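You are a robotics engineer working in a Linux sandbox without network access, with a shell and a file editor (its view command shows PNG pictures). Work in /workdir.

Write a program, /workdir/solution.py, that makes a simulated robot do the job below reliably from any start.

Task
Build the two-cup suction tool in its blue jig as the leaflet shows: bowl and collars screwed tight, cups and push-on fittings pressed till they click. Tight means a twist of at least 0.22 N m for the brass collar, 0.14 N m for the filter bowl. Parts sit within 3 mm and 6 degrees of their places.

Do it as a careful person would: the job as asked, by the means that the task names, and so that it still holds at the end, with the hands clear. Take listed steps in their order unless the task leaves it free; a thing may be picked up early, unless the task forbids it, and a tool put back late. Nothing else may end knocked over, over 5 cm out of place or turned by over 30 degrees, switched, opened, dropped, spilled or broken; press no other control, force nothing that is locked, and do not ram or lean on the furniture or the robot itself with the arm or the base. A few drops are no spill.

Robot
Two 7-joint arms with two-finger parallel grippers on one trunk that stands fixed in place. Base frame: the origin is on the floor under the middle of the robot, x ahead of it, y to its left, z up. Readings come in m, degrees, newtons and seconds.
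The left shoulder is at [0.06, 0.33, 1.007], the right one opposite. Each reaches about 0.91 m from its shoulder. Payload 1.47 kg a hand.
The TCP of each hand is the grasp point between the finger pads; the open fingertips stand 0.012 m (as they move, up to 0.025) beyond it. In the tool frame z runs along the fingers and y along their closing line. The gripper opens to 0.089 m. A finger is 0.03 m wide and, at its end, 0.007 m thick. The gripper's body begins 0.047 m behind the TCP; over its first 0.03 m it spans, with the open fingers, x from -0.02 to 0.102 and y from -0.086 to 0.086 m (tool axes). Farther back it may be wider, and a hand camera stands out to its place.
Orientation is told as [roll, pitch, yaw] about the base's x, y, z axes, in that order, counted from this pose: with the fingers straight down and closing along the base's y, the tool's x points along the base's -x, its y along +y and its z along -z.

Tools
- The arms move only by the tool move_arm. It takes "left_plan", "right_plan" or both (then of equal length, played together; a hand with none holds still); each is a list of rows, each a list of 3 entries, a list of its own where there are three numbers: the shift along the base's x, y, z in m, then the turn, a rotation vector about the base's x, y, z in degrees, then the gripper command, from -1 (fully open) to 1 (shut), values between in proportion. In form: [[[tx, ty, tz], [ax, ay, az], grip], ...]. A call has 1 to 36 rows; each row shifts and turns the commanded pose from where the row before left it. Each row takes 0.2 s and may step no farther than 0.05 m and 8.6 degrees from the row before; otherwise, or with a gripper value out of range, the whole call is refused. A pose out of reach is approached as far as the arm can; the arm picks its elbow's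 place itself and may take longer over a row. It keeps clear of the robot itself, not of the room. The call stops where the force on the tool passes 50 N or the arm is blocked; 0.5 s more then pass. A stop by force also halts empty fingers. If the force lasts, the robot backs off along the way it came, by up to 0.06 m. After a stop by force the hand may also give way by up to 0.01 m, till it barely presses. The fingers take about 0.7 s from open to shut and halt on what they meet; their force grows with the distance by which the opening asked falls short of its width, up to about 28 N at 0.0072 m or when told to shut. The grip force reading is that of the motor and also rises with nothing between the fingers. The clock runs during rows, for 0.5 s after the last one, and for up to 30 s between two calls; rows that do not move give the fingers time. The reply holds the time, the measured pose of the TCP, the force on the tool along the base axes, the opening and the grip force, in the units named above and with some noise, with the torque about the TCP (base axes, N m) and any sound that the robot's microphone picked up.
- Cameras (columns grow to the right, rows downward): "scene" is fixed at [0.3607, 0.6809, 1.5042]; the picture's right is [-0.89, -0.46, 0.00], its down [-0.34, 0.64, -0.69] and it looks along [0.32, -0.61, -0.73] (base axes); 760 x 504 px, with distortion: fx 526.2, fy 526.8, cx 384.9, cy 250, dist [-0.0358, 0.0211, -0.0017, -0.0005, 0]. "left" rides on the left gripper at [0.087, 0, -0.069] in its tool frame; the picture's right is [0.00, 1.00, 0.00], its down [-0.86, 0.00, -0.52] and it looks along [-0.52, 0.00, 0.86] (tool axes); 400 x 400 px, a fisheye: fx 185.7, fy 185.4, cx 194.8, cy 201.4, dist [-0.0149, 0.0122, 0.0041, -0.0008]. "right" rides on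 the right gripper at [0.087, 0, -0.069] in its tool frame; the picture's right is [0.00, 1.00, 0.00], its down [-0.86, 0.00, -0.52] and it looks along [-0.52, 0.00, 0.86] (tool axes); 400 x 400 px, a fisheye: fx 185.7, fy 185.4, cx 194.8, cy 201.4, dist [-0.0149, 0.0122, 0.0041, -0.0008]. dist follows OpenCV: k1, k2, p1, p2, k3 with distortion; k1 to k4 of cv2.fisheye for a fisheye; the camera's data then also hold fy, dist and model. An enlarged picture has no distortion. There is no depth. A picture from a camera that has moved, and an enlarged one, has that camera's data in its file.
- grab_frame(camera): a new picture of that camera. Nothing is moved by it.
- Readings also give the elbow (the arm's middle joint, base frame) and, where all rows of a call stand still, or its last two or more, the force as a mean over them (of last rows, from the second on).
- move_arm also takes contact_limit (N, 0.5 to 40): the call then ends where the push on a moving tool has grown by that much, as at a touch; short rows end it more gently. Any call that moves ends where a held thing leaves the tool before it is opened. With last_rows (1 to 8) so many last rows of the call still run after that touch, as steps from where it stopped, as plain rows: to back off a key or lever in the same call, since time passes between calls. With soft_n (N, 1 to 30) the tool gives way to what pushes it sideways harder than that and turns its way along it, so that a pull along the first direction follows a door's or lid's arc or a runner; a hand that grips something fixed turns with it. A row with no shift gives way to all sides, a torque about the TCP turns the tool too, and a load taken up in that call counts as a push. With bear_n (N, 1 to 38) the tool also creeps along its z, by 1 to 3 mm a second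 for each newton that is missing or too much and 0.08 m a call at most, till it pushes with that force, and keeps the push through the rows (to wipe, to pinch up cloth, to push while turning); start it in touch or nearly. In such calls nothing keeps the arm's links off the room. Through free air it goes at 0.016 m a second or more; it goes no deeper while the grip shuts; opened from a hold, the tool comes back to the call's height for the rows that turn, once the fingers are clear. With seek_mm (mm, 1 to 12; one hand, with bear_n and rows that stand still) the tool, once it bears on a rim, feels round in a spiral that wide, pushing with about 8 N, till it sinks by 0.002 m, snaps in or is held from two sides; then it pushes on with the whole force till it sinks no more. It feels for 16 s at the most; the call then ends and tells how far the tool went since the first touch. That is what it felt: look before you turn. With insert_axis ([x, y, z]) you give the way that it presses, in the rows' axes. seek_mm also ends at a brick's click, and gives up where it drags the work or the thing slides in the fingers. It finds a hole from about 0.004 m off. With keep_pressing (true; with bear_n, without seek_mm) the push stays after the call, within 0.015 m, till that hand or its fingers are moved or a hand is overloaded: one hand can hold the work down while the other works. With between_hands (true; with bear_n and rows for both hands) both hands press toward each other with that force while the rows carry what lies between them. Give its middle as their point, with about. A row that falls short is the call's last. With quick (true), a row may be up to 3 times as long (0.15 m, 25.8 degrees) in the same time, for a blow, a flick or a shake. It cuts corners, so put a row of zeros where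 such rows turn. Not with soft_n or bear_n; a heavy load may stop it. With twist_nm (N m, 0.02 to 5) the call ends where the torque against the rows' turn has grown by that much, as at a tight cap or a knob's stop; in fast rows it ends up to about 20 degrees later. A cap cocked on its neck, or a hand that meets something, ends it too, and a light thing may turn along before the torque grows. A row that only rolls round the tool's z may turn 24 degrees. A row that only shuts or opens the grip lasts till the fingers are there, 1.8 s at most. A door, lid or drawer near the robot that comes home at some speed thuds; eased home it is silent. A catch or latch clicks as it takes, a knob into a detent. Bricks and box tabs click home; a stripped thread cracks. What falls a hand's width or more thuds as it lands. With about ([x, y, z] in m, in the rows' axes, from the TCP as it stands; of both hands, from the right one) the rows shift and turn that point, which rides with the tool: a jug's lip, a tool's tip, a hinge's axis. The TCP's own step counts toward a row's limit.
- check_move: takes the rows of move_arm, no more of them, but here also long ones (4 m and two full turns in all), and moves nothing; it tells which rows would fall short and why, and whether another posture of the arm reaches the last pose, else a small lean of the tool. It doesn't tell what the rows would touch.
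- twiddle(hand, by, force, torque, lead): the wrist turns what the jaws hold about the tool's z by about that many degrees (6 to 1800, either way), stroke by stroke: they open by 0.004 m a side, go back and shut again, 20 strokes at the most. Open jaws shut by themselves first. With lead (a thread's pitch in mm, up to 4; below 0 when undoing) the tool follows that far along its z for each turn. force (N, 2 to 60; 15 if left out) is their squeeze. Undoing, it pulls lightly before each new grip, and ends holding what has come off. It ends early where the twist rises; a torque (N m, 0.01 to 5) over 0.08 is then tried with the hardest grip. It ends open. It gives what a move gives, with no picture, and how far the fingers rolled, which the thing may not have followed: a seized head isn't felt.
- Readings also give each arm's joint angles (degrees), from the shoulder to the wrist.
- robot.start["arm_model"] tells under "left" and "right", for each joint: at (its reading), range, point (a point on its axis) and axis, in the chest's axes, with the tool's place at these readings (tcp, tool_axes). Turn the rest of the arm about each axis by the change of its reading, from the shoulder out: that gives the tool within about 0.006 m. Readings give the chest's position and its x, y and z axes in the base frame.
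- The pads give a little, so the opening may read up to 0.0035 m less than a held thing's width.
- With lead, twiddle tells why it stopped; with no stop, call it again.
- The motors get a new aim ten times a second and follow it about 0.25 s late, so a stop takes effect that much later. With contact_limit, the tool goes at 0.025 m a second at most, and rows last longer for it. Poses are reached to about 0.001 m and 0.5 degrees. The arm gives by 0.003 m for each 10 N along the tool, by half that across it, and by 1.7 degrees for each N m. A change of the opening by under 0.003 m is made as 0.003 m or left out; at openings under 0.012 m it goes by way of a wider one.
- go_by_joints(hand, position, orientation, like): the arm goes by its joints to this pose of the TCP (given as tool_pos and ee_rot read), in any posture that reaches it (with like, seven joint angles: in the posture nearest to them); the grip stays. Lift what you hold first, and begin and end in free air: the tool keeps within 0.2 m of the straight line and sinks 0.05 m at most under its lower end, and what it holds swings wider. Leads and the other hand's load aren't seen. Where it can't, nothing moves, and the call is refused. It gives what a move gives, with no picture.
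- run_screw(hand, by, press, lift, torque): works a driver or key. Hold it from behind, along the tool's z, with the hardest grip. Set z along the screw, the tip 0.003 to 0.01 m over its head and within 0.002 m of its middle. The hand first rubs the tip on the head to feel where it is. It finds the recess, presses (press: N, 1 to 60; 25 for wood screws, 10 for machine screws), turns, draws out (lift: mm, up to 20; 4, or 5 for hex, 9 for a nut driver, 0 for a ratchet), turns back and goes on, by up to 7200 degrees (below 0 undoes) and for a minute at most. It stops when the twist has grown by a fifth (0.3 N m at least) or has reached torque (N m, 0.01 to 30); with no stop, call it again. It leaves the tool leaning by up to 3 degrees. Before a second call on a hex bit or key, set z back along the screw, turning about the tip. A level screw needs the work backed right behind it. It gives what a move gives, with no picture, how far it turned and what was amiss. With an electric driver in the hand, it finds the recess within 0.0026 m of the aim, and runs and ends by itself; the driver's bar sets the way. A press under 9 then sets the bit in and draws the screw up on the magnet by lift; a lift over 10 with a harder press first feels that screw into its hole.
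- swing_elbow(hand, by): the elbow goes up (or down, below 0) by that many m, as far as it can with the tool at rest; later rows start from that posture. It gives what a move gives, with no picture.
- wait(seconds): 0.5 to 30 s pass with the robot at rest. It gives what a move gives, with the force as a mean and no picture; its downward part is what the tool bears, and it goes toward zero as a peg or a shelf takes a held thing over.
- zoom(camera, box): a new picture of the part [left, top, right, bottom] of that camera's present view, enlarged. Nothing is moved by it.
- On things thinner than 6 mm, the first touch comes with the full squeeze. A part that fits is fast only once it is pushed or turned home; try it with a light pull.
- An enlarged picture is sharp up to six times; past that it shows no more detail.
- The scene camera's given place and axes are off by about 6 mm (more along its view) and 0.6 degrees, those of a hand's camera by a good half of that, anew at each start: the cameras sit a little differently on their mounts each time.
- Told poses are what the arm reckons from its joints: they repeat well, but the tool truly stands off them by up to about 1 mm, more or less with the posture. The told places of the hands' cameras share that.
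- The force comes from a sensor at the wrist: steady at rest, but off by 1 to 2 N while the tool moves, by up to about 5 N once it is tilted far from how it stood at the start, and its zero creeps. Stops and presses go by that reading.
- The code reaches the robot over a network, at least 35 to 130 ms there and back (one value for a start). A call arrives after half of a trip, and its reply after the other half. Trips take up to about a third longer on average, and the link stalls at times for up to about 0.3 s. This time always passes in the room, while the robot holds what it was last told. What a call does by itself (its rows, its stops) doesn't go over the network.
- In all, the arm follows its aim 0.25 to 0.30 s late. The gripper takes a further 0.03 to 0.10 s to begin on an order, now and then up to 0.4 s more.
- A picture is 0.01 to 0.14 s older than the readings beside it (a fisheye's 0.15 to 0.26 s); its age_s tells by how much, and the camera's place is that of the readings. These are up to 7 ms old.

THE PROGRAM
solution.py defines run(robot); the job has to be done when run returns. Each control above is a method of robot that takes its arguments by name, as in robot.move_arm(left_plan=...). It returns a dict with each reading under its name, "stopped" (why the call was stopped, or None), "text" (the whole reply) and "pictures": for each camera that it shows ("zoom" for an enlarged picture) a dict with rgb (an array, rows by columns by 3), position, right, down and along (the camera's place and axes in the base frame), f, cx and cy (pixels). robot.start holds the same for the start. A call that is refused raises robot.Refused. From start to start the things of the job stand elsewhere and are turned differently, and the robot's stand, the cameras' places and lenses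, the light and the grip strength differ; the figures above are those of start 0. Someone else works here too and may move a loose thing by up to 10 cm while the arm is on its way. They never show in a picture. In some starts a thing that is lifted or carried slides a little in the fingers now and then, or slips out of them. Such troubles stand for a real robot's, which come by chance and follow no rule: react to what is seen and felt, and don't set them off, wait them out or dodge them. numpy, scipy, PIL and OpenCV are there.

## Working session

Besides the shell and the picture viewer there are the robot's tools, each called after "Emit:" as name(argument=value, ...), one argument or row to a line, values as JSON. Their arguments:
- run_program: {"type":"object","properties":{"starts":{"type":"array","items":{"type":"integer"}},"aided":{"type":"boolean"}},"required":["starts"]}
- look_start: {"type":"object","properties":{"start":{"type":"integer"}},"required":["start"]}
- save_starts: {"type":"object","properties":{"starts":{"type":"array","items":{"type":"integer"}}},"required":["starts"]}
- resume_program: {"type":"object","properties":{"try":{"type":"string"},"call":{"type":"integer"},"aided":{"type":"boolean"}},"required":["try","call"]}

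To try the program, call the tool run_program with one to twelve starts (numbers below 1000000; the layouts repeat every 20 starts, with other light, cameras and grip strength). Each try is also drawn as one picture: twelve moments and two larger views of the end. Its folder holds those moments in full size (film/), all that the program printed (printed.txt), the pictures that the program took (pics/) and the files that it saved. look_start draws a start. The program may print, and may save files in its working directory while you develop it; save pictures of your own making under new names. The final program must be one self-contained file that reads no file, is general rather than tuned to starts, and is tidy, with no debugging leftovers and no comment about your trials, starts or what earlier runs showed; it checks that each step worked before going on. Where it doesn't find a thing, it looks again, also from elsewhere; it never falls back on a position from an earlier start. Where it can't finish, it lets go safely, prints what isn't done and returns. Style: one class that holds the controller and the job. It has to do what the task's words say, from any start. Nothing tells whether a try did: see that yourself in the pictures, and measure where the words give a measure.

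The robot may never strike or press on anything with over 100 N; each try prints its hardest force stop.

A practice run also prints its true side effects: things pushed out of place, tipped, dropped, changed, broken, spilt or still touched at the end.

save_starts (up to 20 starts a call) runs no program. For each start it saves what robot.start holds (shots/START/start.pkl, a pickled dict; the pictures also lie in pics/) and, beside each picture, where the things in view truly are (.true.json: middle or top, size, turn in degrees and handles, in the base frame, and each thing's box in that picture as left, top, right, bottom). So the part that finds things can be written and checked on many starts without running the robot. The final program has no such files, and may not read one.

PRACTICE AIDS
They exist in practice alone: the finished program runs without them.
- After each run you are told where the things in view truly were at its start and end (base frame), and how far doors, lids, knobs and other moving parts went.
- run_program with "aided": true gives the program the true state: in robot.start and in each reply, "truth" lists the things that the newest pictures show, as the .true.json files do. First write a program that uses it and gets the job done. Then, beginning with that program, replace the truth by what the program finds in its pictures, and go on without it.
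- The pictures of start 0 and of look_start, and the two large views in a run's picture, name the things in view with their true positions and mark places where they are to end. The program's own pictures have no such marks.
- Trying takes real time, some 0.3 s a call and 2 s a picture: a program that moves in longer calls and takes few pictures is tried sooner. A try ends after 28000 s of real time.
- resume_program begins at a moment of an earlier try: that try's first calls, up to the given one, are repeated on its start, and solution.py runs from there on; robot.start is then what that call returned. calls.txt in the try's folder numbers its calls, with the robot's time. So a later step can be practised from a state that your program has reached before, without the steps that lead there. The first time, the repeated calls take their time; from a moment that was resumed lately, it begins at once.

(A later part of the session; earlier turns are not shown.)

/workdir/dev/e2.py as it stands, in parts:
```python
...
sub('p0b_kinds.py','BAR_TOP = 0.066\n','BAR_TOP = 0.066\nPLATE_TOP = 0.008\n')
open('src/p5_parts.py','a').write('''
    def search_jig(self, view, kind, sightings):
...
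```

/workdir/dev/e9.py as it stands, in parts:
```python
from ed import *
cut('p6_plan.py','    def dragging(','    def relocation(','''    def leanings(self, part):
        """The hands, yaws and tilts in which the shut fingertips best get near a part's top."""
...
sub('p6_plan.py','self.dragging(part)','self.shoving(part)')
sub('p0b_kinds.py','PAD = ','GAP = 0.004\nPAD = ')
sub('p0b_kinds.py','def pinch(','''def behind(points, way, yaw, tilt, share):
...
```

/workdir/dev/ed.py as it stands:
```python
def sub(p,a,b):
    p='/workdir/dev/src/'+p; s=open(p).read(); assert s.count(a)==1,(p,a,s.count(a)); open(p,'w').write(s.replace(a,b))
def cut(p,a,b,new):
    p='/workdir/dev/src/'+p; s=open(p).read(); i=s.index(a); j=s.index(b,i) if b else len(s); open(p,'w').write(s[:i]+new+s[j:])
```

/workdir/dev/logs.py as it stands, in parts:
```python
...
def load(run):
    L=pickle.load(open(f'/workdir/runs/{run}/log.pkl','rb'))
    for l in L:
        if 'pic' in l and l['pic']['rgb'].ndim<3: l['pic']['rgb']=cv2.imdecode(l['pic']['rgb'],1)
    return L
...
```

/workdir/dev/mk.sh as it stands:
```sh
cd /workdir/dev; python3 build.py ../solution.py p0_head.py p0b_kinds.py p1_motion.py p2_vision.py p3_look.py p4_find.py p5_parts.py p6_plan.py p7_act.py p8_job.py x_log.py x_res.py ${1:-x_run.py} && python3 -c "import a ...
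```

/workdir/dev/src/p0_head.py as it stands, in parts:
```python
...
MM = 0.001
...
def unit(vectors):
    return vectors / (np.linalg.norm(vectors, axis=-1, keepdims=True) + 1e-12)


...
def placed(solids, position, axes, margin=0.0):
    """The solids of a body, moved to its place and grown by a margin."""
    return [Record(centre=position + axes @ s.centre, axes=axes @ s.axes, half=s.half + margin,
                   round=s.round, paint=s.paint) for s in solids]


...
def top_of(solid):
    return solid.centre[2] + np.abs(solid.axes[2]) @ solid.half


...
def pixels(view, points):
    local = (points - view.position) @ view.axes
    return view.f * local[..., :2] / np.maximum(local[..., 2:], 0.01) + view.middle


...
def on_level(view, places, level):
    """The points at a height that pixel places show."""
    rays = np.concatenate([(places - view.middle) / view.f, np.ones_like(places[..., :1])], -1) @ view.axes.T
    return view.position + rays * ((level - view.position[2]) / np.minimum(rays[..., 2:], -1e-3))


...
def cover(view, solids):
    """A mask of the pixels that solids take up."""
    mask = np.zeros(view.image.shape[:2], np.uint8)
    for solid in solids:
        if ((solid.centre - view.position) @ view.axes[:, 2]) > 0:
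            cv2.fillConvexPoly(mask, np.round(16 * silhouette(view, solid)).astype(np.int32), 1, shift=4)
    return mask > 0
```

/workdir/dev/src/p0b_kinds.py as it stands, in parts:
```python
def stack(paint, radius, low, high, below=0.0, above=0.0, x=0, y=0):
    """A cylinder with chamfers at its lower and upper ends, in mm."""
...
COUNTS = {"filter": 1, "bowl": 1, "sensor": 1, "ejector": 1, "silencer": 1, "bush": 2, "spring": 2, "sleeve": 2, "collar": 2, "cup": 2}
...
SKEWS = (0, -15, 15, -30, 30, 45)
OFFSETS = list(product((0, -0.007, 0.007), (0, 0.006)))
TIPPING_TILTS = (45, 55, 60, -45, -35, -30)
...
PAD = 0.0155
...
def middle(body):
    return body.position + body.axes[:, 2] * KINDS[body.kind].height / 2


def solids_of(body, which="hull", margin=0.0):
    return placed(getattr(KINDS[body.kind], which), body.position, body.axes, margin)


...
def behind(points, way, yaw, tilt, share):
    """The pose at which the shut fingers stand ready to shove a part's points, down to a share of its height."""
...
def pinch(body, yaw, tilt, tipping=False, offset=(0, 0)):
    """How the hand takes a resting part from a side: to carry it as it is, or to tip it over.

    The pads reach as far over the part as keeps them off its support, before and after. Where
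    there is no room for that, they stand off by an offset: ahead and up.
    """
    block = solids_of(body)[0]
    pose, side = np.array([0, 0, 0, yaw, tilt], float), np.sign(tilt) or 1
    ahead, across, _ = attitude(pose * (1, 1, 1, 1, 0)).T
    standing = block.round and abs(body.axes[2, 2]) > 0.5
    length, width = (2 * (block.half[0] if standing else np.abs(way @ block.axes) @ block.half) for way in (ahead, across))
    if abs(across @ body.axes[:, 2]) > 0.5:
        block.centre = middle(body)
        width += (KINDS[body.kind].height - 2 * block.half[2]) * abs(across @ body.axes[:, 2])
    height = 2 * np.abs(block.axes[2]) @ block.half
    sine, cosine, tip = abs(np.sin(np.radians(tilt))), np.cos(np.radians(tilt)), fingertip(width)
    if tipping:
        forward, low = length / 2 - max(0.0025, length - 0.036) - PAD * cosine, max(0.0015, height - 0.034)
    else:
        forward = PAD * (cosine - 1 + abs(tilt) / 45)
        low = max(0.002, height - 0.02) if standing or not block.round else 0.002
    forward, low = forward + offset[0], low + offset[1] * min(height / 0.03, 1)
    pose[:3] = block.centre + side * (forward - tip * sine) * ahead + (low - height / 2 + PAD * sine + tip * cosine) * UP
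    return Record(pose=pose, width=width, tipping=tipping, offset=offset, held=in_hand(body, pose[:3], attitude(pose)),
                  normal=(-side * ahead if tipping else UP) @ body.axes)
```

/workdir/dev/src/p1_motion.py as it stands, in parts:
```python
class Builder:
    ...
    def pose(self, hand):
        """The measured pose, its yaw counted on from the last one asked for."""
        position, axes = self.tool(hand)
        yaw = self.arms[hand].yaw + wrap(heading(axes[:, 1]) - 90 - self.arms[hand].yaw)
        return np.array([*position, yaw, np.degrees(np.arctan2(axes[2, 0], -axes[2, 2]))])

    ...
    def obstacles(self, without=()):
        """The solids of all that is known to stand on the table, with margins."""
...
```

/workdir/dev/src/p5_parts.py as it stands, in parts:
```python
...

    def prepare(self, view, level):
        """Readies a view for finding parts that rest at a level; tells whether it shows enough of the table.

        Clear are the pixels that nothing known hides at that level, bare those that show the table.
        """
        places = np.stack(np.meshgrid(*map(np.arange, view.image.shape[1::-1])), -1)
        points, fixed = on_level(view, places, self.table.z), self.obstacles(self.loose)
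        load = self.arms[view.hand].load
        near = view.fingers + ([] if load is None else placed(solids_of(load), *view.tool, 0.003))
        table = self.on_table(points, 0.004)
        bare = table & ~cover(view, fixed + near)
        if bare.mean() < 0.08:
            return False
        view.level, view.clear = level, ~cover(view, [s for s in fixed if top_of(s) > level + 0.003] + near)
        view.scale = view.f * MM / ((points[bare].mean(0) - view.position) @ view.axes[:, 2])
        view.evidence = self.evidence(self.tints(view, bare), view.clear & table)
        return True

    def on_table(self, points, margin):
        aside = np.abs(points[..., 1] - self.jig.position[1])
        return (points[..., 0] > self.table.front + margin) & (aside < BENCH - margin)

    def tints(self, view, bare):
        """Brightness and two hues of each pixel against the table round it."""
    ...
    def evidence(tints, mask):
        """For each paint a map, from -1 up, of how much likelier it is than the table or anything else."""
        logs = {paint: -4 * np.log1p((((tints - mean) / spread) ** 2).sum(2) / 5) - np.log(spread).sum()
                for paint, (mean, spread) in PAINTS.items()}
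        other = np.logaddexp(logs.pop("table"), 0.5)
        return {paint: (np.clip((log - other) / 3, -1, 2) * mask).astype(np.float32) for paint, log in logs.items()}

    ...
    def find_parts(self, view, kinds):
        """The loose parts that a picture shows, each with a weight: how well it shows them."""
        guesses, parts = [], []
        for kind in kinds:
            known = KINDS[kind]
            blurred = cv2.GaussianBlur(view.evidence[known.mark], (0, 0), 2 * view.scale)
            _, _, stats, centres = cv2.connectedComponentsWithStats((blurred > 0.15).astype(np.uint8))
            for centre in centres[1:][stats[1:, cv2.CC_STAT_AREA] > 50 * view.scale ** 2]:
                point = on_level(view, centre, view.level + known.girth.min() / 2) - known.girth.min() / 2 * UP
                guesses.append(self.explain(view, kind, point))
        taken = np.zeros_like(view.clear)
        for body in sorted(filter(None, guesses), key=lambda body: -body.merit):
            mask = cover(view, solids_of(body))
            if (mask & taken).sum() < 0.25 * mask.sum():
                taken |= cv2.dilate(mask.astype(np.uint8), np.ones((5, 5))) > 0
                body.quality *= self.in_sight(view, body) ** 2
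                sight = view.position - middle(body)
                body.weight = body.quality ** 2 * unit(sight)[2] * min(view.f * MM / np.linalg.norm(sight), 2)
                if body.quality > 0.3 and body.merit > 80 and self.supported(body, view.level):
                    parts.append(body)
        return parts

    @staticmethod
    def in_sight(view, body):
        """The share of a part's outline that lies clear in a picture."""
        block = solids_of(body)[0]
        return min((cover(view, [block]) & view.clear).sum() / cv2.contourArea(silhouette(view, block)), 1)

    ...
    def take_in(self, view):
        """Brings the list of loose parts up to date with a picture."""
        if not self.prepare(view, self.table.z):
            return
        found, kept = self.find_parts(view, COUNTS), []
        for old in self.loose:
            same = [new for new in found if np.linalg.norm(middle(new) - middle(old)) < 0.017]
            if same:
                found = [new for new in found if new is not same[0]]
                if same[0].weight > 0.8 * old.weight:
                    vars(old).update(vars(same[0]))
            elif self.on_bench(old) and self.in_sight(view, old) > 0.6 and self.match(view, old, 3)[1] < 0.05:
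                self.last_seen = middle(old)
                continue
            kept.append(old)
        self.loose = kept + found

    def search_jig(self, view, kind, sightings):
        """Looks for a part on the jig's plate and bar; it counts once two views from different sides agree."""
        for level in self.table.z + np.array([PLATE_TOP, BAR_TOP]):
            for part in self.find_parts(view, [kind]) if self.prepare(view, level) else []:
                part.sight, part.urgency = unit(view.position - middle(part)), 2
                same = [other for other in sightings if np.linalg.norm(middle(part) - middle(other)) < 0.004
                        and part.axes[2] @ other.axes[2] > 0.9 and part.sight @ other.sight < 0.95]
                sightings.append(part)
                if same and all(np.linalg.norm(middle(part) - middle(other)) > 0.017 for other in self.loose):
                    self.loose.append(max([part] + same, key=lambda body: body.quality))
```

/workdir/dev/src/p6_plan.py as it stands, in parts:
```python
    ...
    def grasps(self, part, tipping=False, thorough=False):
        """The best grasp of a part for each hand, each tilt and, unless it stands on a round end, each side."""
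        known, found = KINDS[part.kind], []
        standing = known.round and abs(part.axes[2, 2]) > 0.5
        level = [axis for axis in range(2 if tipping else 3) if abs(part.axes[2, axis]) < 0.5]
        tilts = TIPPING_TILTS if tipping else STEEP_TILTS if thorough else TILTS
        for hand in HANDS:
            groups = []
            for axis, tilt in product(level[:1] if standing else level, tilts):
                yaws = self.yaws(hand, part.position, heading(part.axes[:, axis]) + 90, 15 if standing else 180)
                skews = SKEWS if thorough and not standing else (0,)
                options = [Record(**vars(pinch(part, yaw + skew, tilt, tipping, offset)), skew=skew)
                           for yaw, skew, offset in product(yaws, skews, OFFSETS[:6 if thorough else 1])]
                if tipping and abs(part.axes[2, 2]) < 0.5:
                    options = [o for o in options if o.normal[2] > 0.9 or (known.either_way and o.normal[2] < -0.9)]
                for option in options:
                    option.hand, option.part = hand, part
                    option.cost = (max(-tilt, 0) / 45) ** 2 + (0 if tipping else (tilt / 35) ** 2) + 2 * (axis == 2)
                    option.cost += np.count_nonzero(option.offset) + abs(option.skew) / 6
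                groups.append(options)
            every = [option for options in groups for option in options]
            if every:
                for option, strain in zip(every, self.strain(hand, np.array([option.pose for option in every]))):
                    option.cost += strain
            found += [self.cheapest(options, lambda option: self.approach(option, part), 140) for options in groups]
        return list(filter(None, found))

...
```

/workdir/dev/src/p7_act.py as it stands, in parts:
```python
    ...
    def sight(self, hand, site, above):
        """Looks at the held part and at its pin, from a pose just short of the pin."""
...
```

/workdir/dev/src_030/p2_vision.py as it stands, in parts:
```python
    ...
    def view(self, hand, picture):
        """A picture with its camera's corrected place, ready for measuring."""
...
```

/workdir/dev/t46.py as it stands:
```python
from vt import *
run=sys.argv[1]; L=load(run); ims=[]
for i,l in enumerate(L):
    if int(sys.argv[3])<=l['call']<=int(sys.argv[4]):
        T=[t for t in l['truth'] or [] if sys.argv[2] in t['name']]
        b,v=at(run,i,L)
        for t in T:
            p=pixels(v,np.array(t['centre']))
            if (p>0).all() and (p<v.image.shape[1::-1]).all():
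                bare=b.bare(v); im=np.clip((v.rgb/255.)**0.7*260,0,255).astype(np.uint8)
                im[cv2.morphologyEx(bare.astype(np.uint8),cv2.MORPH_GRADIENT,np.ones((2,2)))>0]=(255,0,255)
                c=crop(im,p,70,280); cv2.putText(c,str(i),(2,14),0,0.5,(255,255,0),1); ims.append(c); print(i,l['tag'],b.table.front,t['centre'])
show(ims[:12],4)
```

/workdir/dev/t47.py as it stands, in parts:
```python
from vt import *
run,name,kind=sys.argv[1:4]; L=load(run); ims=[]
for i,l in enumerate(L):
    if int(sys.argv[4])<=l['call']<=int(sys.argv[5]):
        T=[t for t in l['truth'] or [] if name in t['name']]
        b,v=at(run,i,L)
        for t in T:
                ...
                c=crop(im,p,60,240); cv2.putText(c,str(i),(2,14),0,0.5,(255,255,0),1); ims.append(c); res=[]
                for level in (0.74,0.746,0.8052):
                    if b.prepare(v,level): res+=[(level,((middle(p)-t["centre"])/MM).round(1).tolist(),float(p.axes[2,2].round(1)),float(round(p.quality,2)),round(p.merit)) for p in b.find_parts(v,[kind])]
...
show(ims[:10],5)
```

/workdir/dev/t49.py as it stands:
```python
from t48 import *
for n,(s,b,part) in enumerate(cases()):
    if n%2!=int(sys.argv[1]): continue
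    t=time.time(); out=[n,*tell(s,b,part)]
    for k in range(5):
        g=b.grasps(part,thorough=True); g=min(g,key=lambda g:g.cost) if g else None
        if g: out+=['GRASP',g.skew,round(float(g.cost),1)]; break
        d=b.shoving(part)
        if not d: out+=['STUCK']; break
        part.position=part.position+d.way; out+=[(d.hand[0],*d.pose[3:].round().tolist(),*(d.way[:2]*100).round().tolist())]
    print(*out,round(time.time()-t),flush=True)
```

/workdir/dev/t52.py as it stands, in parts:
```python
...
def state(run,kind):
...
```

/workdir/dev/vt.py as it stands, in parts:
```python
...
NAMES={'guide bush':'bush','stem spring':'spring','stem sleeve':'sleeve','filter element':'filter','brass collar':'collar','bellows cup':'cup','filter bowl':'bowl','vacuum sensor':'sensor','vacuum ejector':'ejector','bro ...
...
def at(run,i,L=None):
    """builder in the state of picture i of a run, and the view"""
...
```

```bash
cd /workdir/dev; cat > e10.py <<'E'
from ed import *
sub('p0b_kinds.py','''OFFSETS = list(product((0, -0.007, 0.007), (0, 0.006)))''','''BY_CORNER = (1, 1)
OFFSETS = [*product((0, -0.007, 0.007), (0, 0.006)), BY_CORNER]''')
sub('p0b_kinds.py','''    pose[:3] = block.centre + side *''','''    if offset == BY_CORNER:
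        forward, low = PAD * cosine - 0.003, max(height - 0.009, 0.002)
    pose[:3] = block.centre + side *''')
sub('p0b_kinds.py','they stand off by an offset: ahead and up.','they stand off by an offset, ahead and up, or hold it by their corners.')
sub('p6_plan.py','OFFSETS[:6 if thorough else 1])]','''OFFSETS if thorough else OFFSETS[:1])
                           if offset != BY_CORNER or (abs(skew) < 20 and (standing or axis == 2 or not known.round))]''')
sub('p6_plan.py','np.count_nonzero(option.offset) +','np.count_nonzero(option.offset) + 2 * (option.offset == BY_CORNER) +')
E
python3 e10.py; export OMP_NUM_THREADS=1;  sed -i "s/g.skew,/g.skew,g.offset==BY_CORNER,/; s/d=b.shoving(part)/d=b.shoving(part) if len(sys.argv)>2 else None/" t49.py; (python3 t49.py 0 > o0.txt &  python3 t49.py 1 > o1.txt; wait); sort -n o0.txt o1.txt | sed 's/array//g; s/\.0//g' | grep -E "STUCK|True"; cat > t53.py <<'E'
from t52 import *
for run,kind in (('037_start35','silencer'),('038_start15','sleeve'),('040_start15','sleeve')):
    b,part=state(run,kind)
    if run[:3]=='040': part=[p for p in b.loose if p.kind==kind and middle(p)[0]>.84][0]
    t=time.time(); g=b.grasps(part,thorough=True); print([(x.hand,x.pose[3:],x.skew,x.offset,round(x.cost,1)) for x in sorted(g,key=lambda x:x.cost)[:2]],time.time()-t)
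E
python3 t53.py
```

```text
3 17 spring [07 01] 0.68 48 STUCK 3
4 15 bush [ 06 -09] 0.73 -90 STUCK 3
5 5 spring [06 04] 0.68 -90 GRASP 0 True 19.9 5
7 9 sensor [06 0.12] 0.68 90 GRASP 15 True 9.7 4
8 2 filter [06 06] 0.78 -90 STUCK 2
10 12 bush [06 01] 0.73 -90 GRASP -15 True 13.4 3
11 5 collar [ 07 -05] 0.68 up STUCK 4
12 18 spring [06 05] 0.68 90 GRASP 0 True 11.2 5
13 12 spring [ 0.1  -0.12] 0.73 up GRASP 0 True 10.3 2
15 12 silencer [ 06 -06] 0.73 up STUCK 3
17 12 ejector [ 07 -09] 0.73 up STUCK 3
18 0 sleeve [06 07] 0.68 90 GRASP 0 True 7.4 5
19 15 spring [06 02] 0.73 90 STUCK 3
20 12 collar [ 07 -01] 0.73 up STUCK 2
21 1 filter [06 01] 0.68 up GRASP 0 True 9.1 5
22 10 spring [06 05] 0.68 90 GRASP 0 True 11.2 5
23 11 bush [06 0.12] 0.68 90 GRASP 0 True 7 4
24 15 filter [06 0.14] 0.73 up GRASP 0 True 6.8 3
25 17 bush [06 05] 0.68 -85 GRASP 0 True 13.2 4
28 12 silencer [06 05] 0.73 90 STUCK 3
29 11 cup [ 07 -0.13] 0.68 up STUCK 3
30 9 cup [ 07 -05] 0.68 up GRASP 0 True 10.4 4
31 18 cup [ 07 -0.15] 0.68 up STUCK 3
33 7 spring [ 06 -08] 0.68 -90 GRASP 0 True 12.5 4
34 15 silencer [06 0.  ] 0.73 90 STUCK 3
36 11 collar [ 07 -0.12] 0.68 up STUCK 3
37 4 spring [08 06] 0.68 -164 GRASP -15 True 11.6 3
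39 2 filter [07 0.11] 0.78 up STUCK 2
[('right', array([193.51,  45.  ]), 15, (-0.007, 0), np.float64(8.4)), ('left', array([193.51,  45.  ]), 15, (-0.007, 0), np.float64(8.5))] 6.70501446723938
[] 2.694890260696411Traceback (most recent call last):
  File "/workdir/dev/t53.py", line 4, in <module>
    if run[:3]=='040': part=[p for p in b.loose if p.kind==kind and middle(p)[0]>.84][0]
                            ~~~~~~~~~~~~~~~~~~~~~~~~~~~~~~~~~~~~~~~~~~~~~~~~~~~~~~~~~^^^
IndexError: list index out of range
```

```bash
cd /workdir/dev; export OMP_NUM_THREADS=1; cat > t54.py <<'E'
from vt import *
for run in sys.argv[1:]:
    L=load(run); S={k:[] for k in COUNTS}; last=max(i for i,l in enumerate(L) if l['tag'] in('look_at','round_jig'))
    idx=[i for i,l in enumerate(L) if l['tag'] in('look_at','round_jig')][-34:]
    for i in idx:
        b,v=at(run,i,L); p=pixels(v,b.jig.position)
        if (p<-150).any() or (p>np.array(v.image.shape[1::-1])+150).any(): continue
        for level in (0.748,0.806):
            if not b.prepare(v,level): continue
            for k in COUNTS:
                for part in b.find_parts(v,[k]):
                    part.sight=unit(v.position-middle(part))
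                    same=[o for o in S[k] if np.linalg.norm(middle(part)-middle(o))<0.004 and part.axes[2]@o.axes[2]>0.9 and part.sight@o.sight<0.95]
                    S[k].append(part)
                    if same: print(run,i,k,((middle(part)-b.jig.position)/MM).round(),round(part.quality,2),round(max(o.quality for o in same),2),round(part.merit),flush=True)
E
(python3 t54.py 040_start15 030_start27 > o0.txt &  python3 t54.py 030_start35 030_start38 > o1.txt; wait); cat o0.txt o1.txt | cut -c1-80 | head -70; python3 t46.py 040_start15 xxx 0 1 2>/dev/null
```

```text
040_start15 24 sleeve [-13.  24.  12.] 0.35 0.45 894
030_start35 158 silencer [-24. -39. -49.] 0.76 0.81 788
030_start35 160 silencer [-25. -40. -49.] 0.9 0.76 849
030_start35 169 silencer [-26. -39. -49.] 0.81 0.76 593
030_start35 173 silencer [-24. -39. -49.] 0.75 0.9 743
030_start35 175 silencer [-25. -40. -49.] 0.85 0.76 802
```

```bash
cd /workdir/dev; export OMP_NUM_THREADS=1; python3 - <<'E'
from ed import *
sub('p5_parts.py','if same and all(','if same and min(part.quality, same[0].quality) > 0.55 and all(')
sub('p5_parts.py','''                same = [other for other in sightings if np.linalg.norm(middle(part) - middle(other)) < 0.004
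                        and part.axes[2] @ other.axes[2] > 0.9 and part.sight @ other.sight < 0.95]
                sightings.append(part)
                if same and min(part.quality, same[0].quality) > 0.55 and all(''','''                if part.quality < 0.55:
                    continue
                same = [other for other in sightings if np.linalg.norm(middle(part) - middle(other)) < 0.004
                        and part.axes[2] @ other.axes[2] > 0.9 and part.sight @ other.sight < 0.95]
                sightings.append(part)
                if same and all(''')
E
sed -i 's/bare=b.bare(v);/b.prepare(v,0.74); bare=v.clear;/; s/for t in T:/for t in [t for t in T if t["centre"][2]<0.8]:/' t46.py; python3 t46.py 040_start15 sleeve 689 765 | wc -l
```

```text
7
```

View /workdir/dev/m.png

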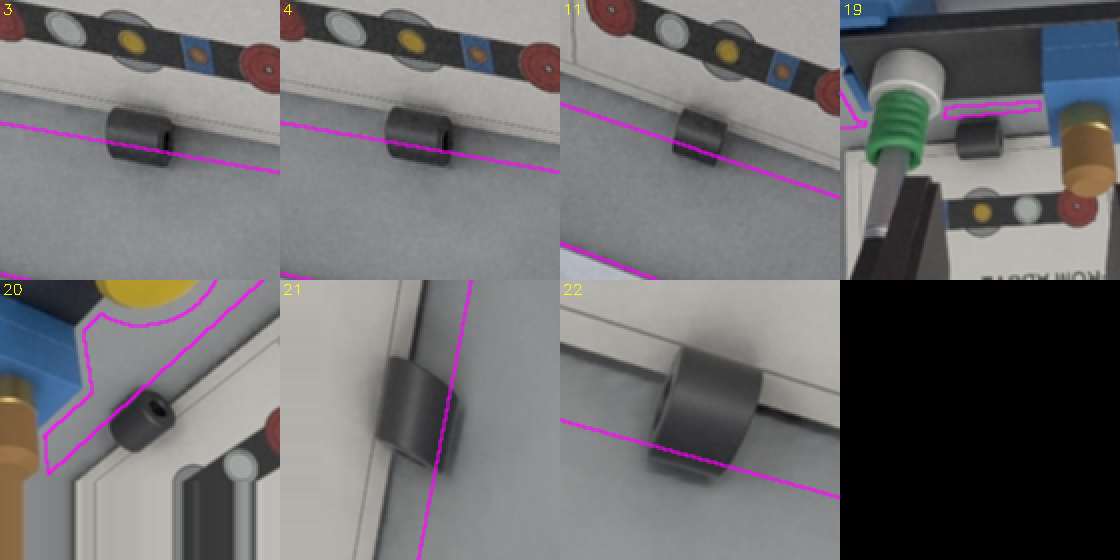

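```bash
cd /workdir/dev; export OMP_NUM_THREADS=1; python3 - <<'E'
from ed import *
cut('p5_parts.py','    def prepare(','    def on_table(','''    def prepare(self, view, level):
        """Readies a view for finding parts that rest at a level; tells whether it shows enough of the table.

        Clear are the pixels that nothing hides at that level; plain are those of them whose
        colour can be trusted, with neither the floor nor the leaflet behind.
        """
        places = np.stack(np.meshgrid(*map(np.arange, view.image.shape[1::-1])), -1)
        points, fixed = on_level(view, places, self.table.z), self.obstacles([*self.loose, self.leaflet])
        load = self.arms[view.hand].load
        near = view.fingers + ([] if load is None else placed(solids_of(load), *view.tool, 0.003))
        table = self.on_table(points, 0.004) & ~cover(view, solids_of(self.leaflet, margin=0.007) if self.leaflet else [])
        bare = table & ~cover(view, fixed + near)
        if bare.mean() < 0.08:
            return False
        view.level, view.clear = level, ~cover(view, [s for s in fixed if top_of(s) > level + 0.003] + near)
        view.plain, view.scale = view.clear & table, view.f * MM / ((points[bare].mean(0) - view.position) @ view.axes[:, 2])
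        view.evidence = self.evidence(self.tints(view, bare), view.plain)
        return True

''')
sub('p5_parts.py','self.in_sight(view, body) ** 2','self.share_on(view, view.clear, body) ** 2 * min(4 * self.share_on(view, view.plain, body), 1)')
sub('p5_parts.py','''    def in_sight(view, body):
        """The share of a part's outline that lies clear in a picture."""''','''    def share_on(view, mask, body):
        """The share of a part's outline that lies on a mask of a picture."""''')
sub('p5_parts.py','[block]) & view.clear)','[block]) & mask)')
sub('p5_parts.py','self.in_sight(view, old)','self.share_on(view, view.plain, old)')
E
sed -i 's/for t in T:/for t in [t for t in T if t["centre"][2]<0.83]:/; s/for level in (0.74,0.746,0.8052)/for level in (0.74,)/' t47.py; python3 t47.py 040_start15 sleeve sleeve 689 765; python3 t47.py 030_start27 eject ejector 364 436; cat > t55.py <<'E'
from vt import *
# false finds over survey pictures
bad=n=0
for run in sys.argv[1:]:
    L=load(run)
    for i in [i for i,l in enumerate(L) if l['tag']=='look_at'][:9]:
        b,v=at(run,i,L)
        if not b.prepare(v,0.74): continue
        T=[t for t in L[i]['truth'] if t['name'] in NAMES]
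        for p in b.find_parts(v,COUNTS):
            t=min(T,key=lambda t:np.linalg.norm(middle(p)-t['centre'])); e=(middle(p)-t['centre'])/MM; n+=1
            if np.linalg.norm(e)>5 or NAMES[t['name']]!=p.kind: print(run,i,p.kind,t['name'],e.round(),middle(p),round(p.quality,2),flush=True)
print(n)
E
(python3 t55.py 030_start{20,21,23,25,27} 028_start{1,2,3} > o0.txt &  python3 t55.py 030_start{28,29,32,35,38} 028_start{4,5,6} > o1.txt; wait); cat o0.txt o1.txt
```

```text
3 look_at [0.857, -0.034, 0.752] 90 [(0.74, [0.8, -0.6, 0.0], 0.0, 0.86, 814)]
4 look_at [0.857, -0.034, 0.752] 90 [(0.74, [0.8, -0.5, 0.0], 0.0, 0.88, 812)]
11 look_at [0.857, -0.034, 0.752] 90 [(0.74, [0.7, 0.0, 0.0], 0.0, 1.0, 839)]
19 round_jig [0.857, -0.034, 0.752] 90 []
20 round_jig [0.857, -0.034, 0.752] 90 [(0.74, [0.8, 0.1, 0.0], 0.0, 0.32, 551)]
21 round_jig [0.857, -0.034, 0.752] 90 [(0.74, [1.4, 0.1, 0.0], 0.0, 0.85, 629)]
22 round_jig [0.857, -0.034, 0.752] 90 [(0.74, [1.0, -0.3, 0.0], 0.0, 0.86, 534)]
63 look_at [0.438, -0.031, 0.753] 90 [(0.74, [-0.4, -1.8, 0.0], 0.0, 0.98, 1292)]
65 look_at [0.438, -0.031, 0.753] 90 [(0.74, [-0.1, -0.1, 0.0], 0.0, 1.0, 1389)]
67 look_at [0.438, -0.031, 0.753] 90 [(0.74, [0.5, 6.0, 0.0], 0.0, 0.76, 923)]
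71 look_at [0.438, -0.031, 0.753] 90 [(0.74, [-0.9, -2.1, 0.0], 0.0, 0.77, 778)]
030_start20 33 bush filter bowl [10. -2. -9.] [ 0.61 -0.11  0.75] 0.67
030_start21 12 sleeve filter bowl [-10.   9.  -5.] [0.76 0.14 0.75] 0.36
030_start23 12 bush brass collar [-10.  10.   7.] [0.54 0.13 0.75] 0.54
030_start23 12 filter brass collar [10. -8.  3.] [0.56 0.12 0.75] 0.36
030_start25 23 bush guide bush [ 0. -5.  5.] [ 0.47 -0.18  0.75] 0.83
030_start27 26 bowl bellows cup [  6. -44.   6.] [0.77 0.27 0.76] 0.37
030_start38 11 bowl filter bowl [ 4. -5.  5.] [0.53 0.35 0.76] 0.64
030_start38 21 filter brass collar [10. -4.  3.] [ 0.79 -0.03  0.75] 0.55
030_start38 21 bush brass collar [-13.   6.   7.] [ 0.77 -0.02  0.75] 0.44Traceback (most recent call last):
  File "/workdir/dev/t55.py", line 5, in <module>
    L=load(run)
  File "/workdir/dev/logs.py", line 3, in load
    L=pickle.load(open(f'/workdir/runs/{run}/log.pkl','rb'))
                  ~~~~^^^^^^^^^^^^^^^^^^^^^^^^^^^^^^^^^^^^^
FileNotFoundError: [Errno 2] No such file or directory: '/workdir/runs/028_start4/log.pkl'
Traceback (most recent call last):
  File "/workdir/dev/t55.py", line 5, in <module>
    L=load(run)
  File "/workdir/dev/logs.py", line 3, in load
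    L=pickle.load(open(f'/workdir/runs/{run}/log.pkl','rb'))
                  ~~~~^^^^^^^^^^^^^^^^^^^^^^^^^^^^^^^^^^^^^
FileNotFoundError: [Errno 2] No such file or directory: '/workdir/runs/028_start3/log.pkl'
```

```bash
cd /workdir/runs; grep MISFIND 030_start{20,21,23,25,27,38}/notes.txt | cut -c1-130 | head -20; cd ../dev; sh mk.sh
```

```text
030_start20/notes.txt:141 223 MISFIND 33 bush filter bowl [10.307 -1.773 -9.   ] 0.667 0.408
030_start21/notes.txt:32 52 MISFIND 11 spring stem spring [-2.648  2.418 -2.2  ] 0.931 0.347
030_start21/notes.txt:120 195 MISFIND 30 bowl filter bowl [-9.279  6.449  0.5  ] 0.413 0.304
030_start21/notes.txt:124 202 MISFIND 31 bowl filter bowl [-5.087  2.542  0.5  ] 0.33 0.201
030_start21/notes.txt:518 939 MISFIND 86 bush brass collar [ -9.915 -10.017   7.   ] 0.769 0.425
030_start21/notes.txt:543 985 MISFIND 92 filter brass collar [-9.431 -6.992  3.   ] 0.577 0.235
030_start21/notes.txt:724 1278 MISFIND 136 bush brass collar [ -9.464 -10.675   7.   ] 0.718 0.37
030_start23/notes.txt:36 53 MISFIND 12 filter brass collar [ 9.948 -8.177  3.   ] 0.357 0.088
030_start25/notes.txt:36 55 MISFIND 12 sensor vacuum sensor [-3.327  2.29   0.   ] 0.789 0.504
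030_start25/notes.txt:67 99 MISFIND 23 bush guide bush [ 0.428 -4.887  5.   ] 0.833 0.398
030_start27/notes.txt:86 134 MISFIND 26 bowl bellows cup [  5.562 -44.121   5.5  ] 0.38 0.097
030_start27/notes.txt:347 607 MISFIND 52 ejector vacuum ejector [ 0.337  2.592 -4.   ] 0.717 0.474
030_start27/notes.txt:416 717 MISFIND 67 spring stem spring [ 0.665 -3.445 -2.2  ] 0.895 0.599
030_start27/notes.txt:527 903 MISFIND 94 filter brass collar [-6.59  -3.523  3.   ] 0.429 0.129
030_start27/notes.txt:596 1015 MISFIND 111 bush brass collar [10.607 -6.932  7.   ] 0.632 0.284
030_start27/notes.txt:731 1237 MISFIND 144 filter brass collar [-6.734  6.556  3.   ] 0.375 0.097
030_start38/notes.txt:59 92 MISFIND 21 bush brass collar [-10.912  -2.687   7.   ] 0.568 0.284
030_start38/notes.txt:110 180 MISFIND 30 bowl filter bowl [  3.297 -12.174   0.5  ] 0.383 0.178
030_start38/notes.txt:164 264 MISFIND 41 filter brass collar [9.456 5.519 3.   ] 0.462 0.142
030_start38/notes.txt:207 343 MISFIND 50 bush brass collar [11.854  2.074  7.   ] 0.49 0.22
2165 ../solution.py
```

```bash
cd /workdir/dev; python3 - <<'E'
from ed import *
sub('p5_parts.py','''            if same:
                found = [new for new in found if new is not same[0]]
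                if same[0].weight > 0.8 * old.weight:
                    vars(old).update(vars(same[0]))
''','''            if same:
                found = [new for new in found if not any(new is other for other in same)]
                if same[0].weight > 0.8 * old.weight:
                    vars(old).update(vars(same[0]))
                    found += same[1:]
''')
E
sh mk.sh
```

```text
2166 ../solution.py
```

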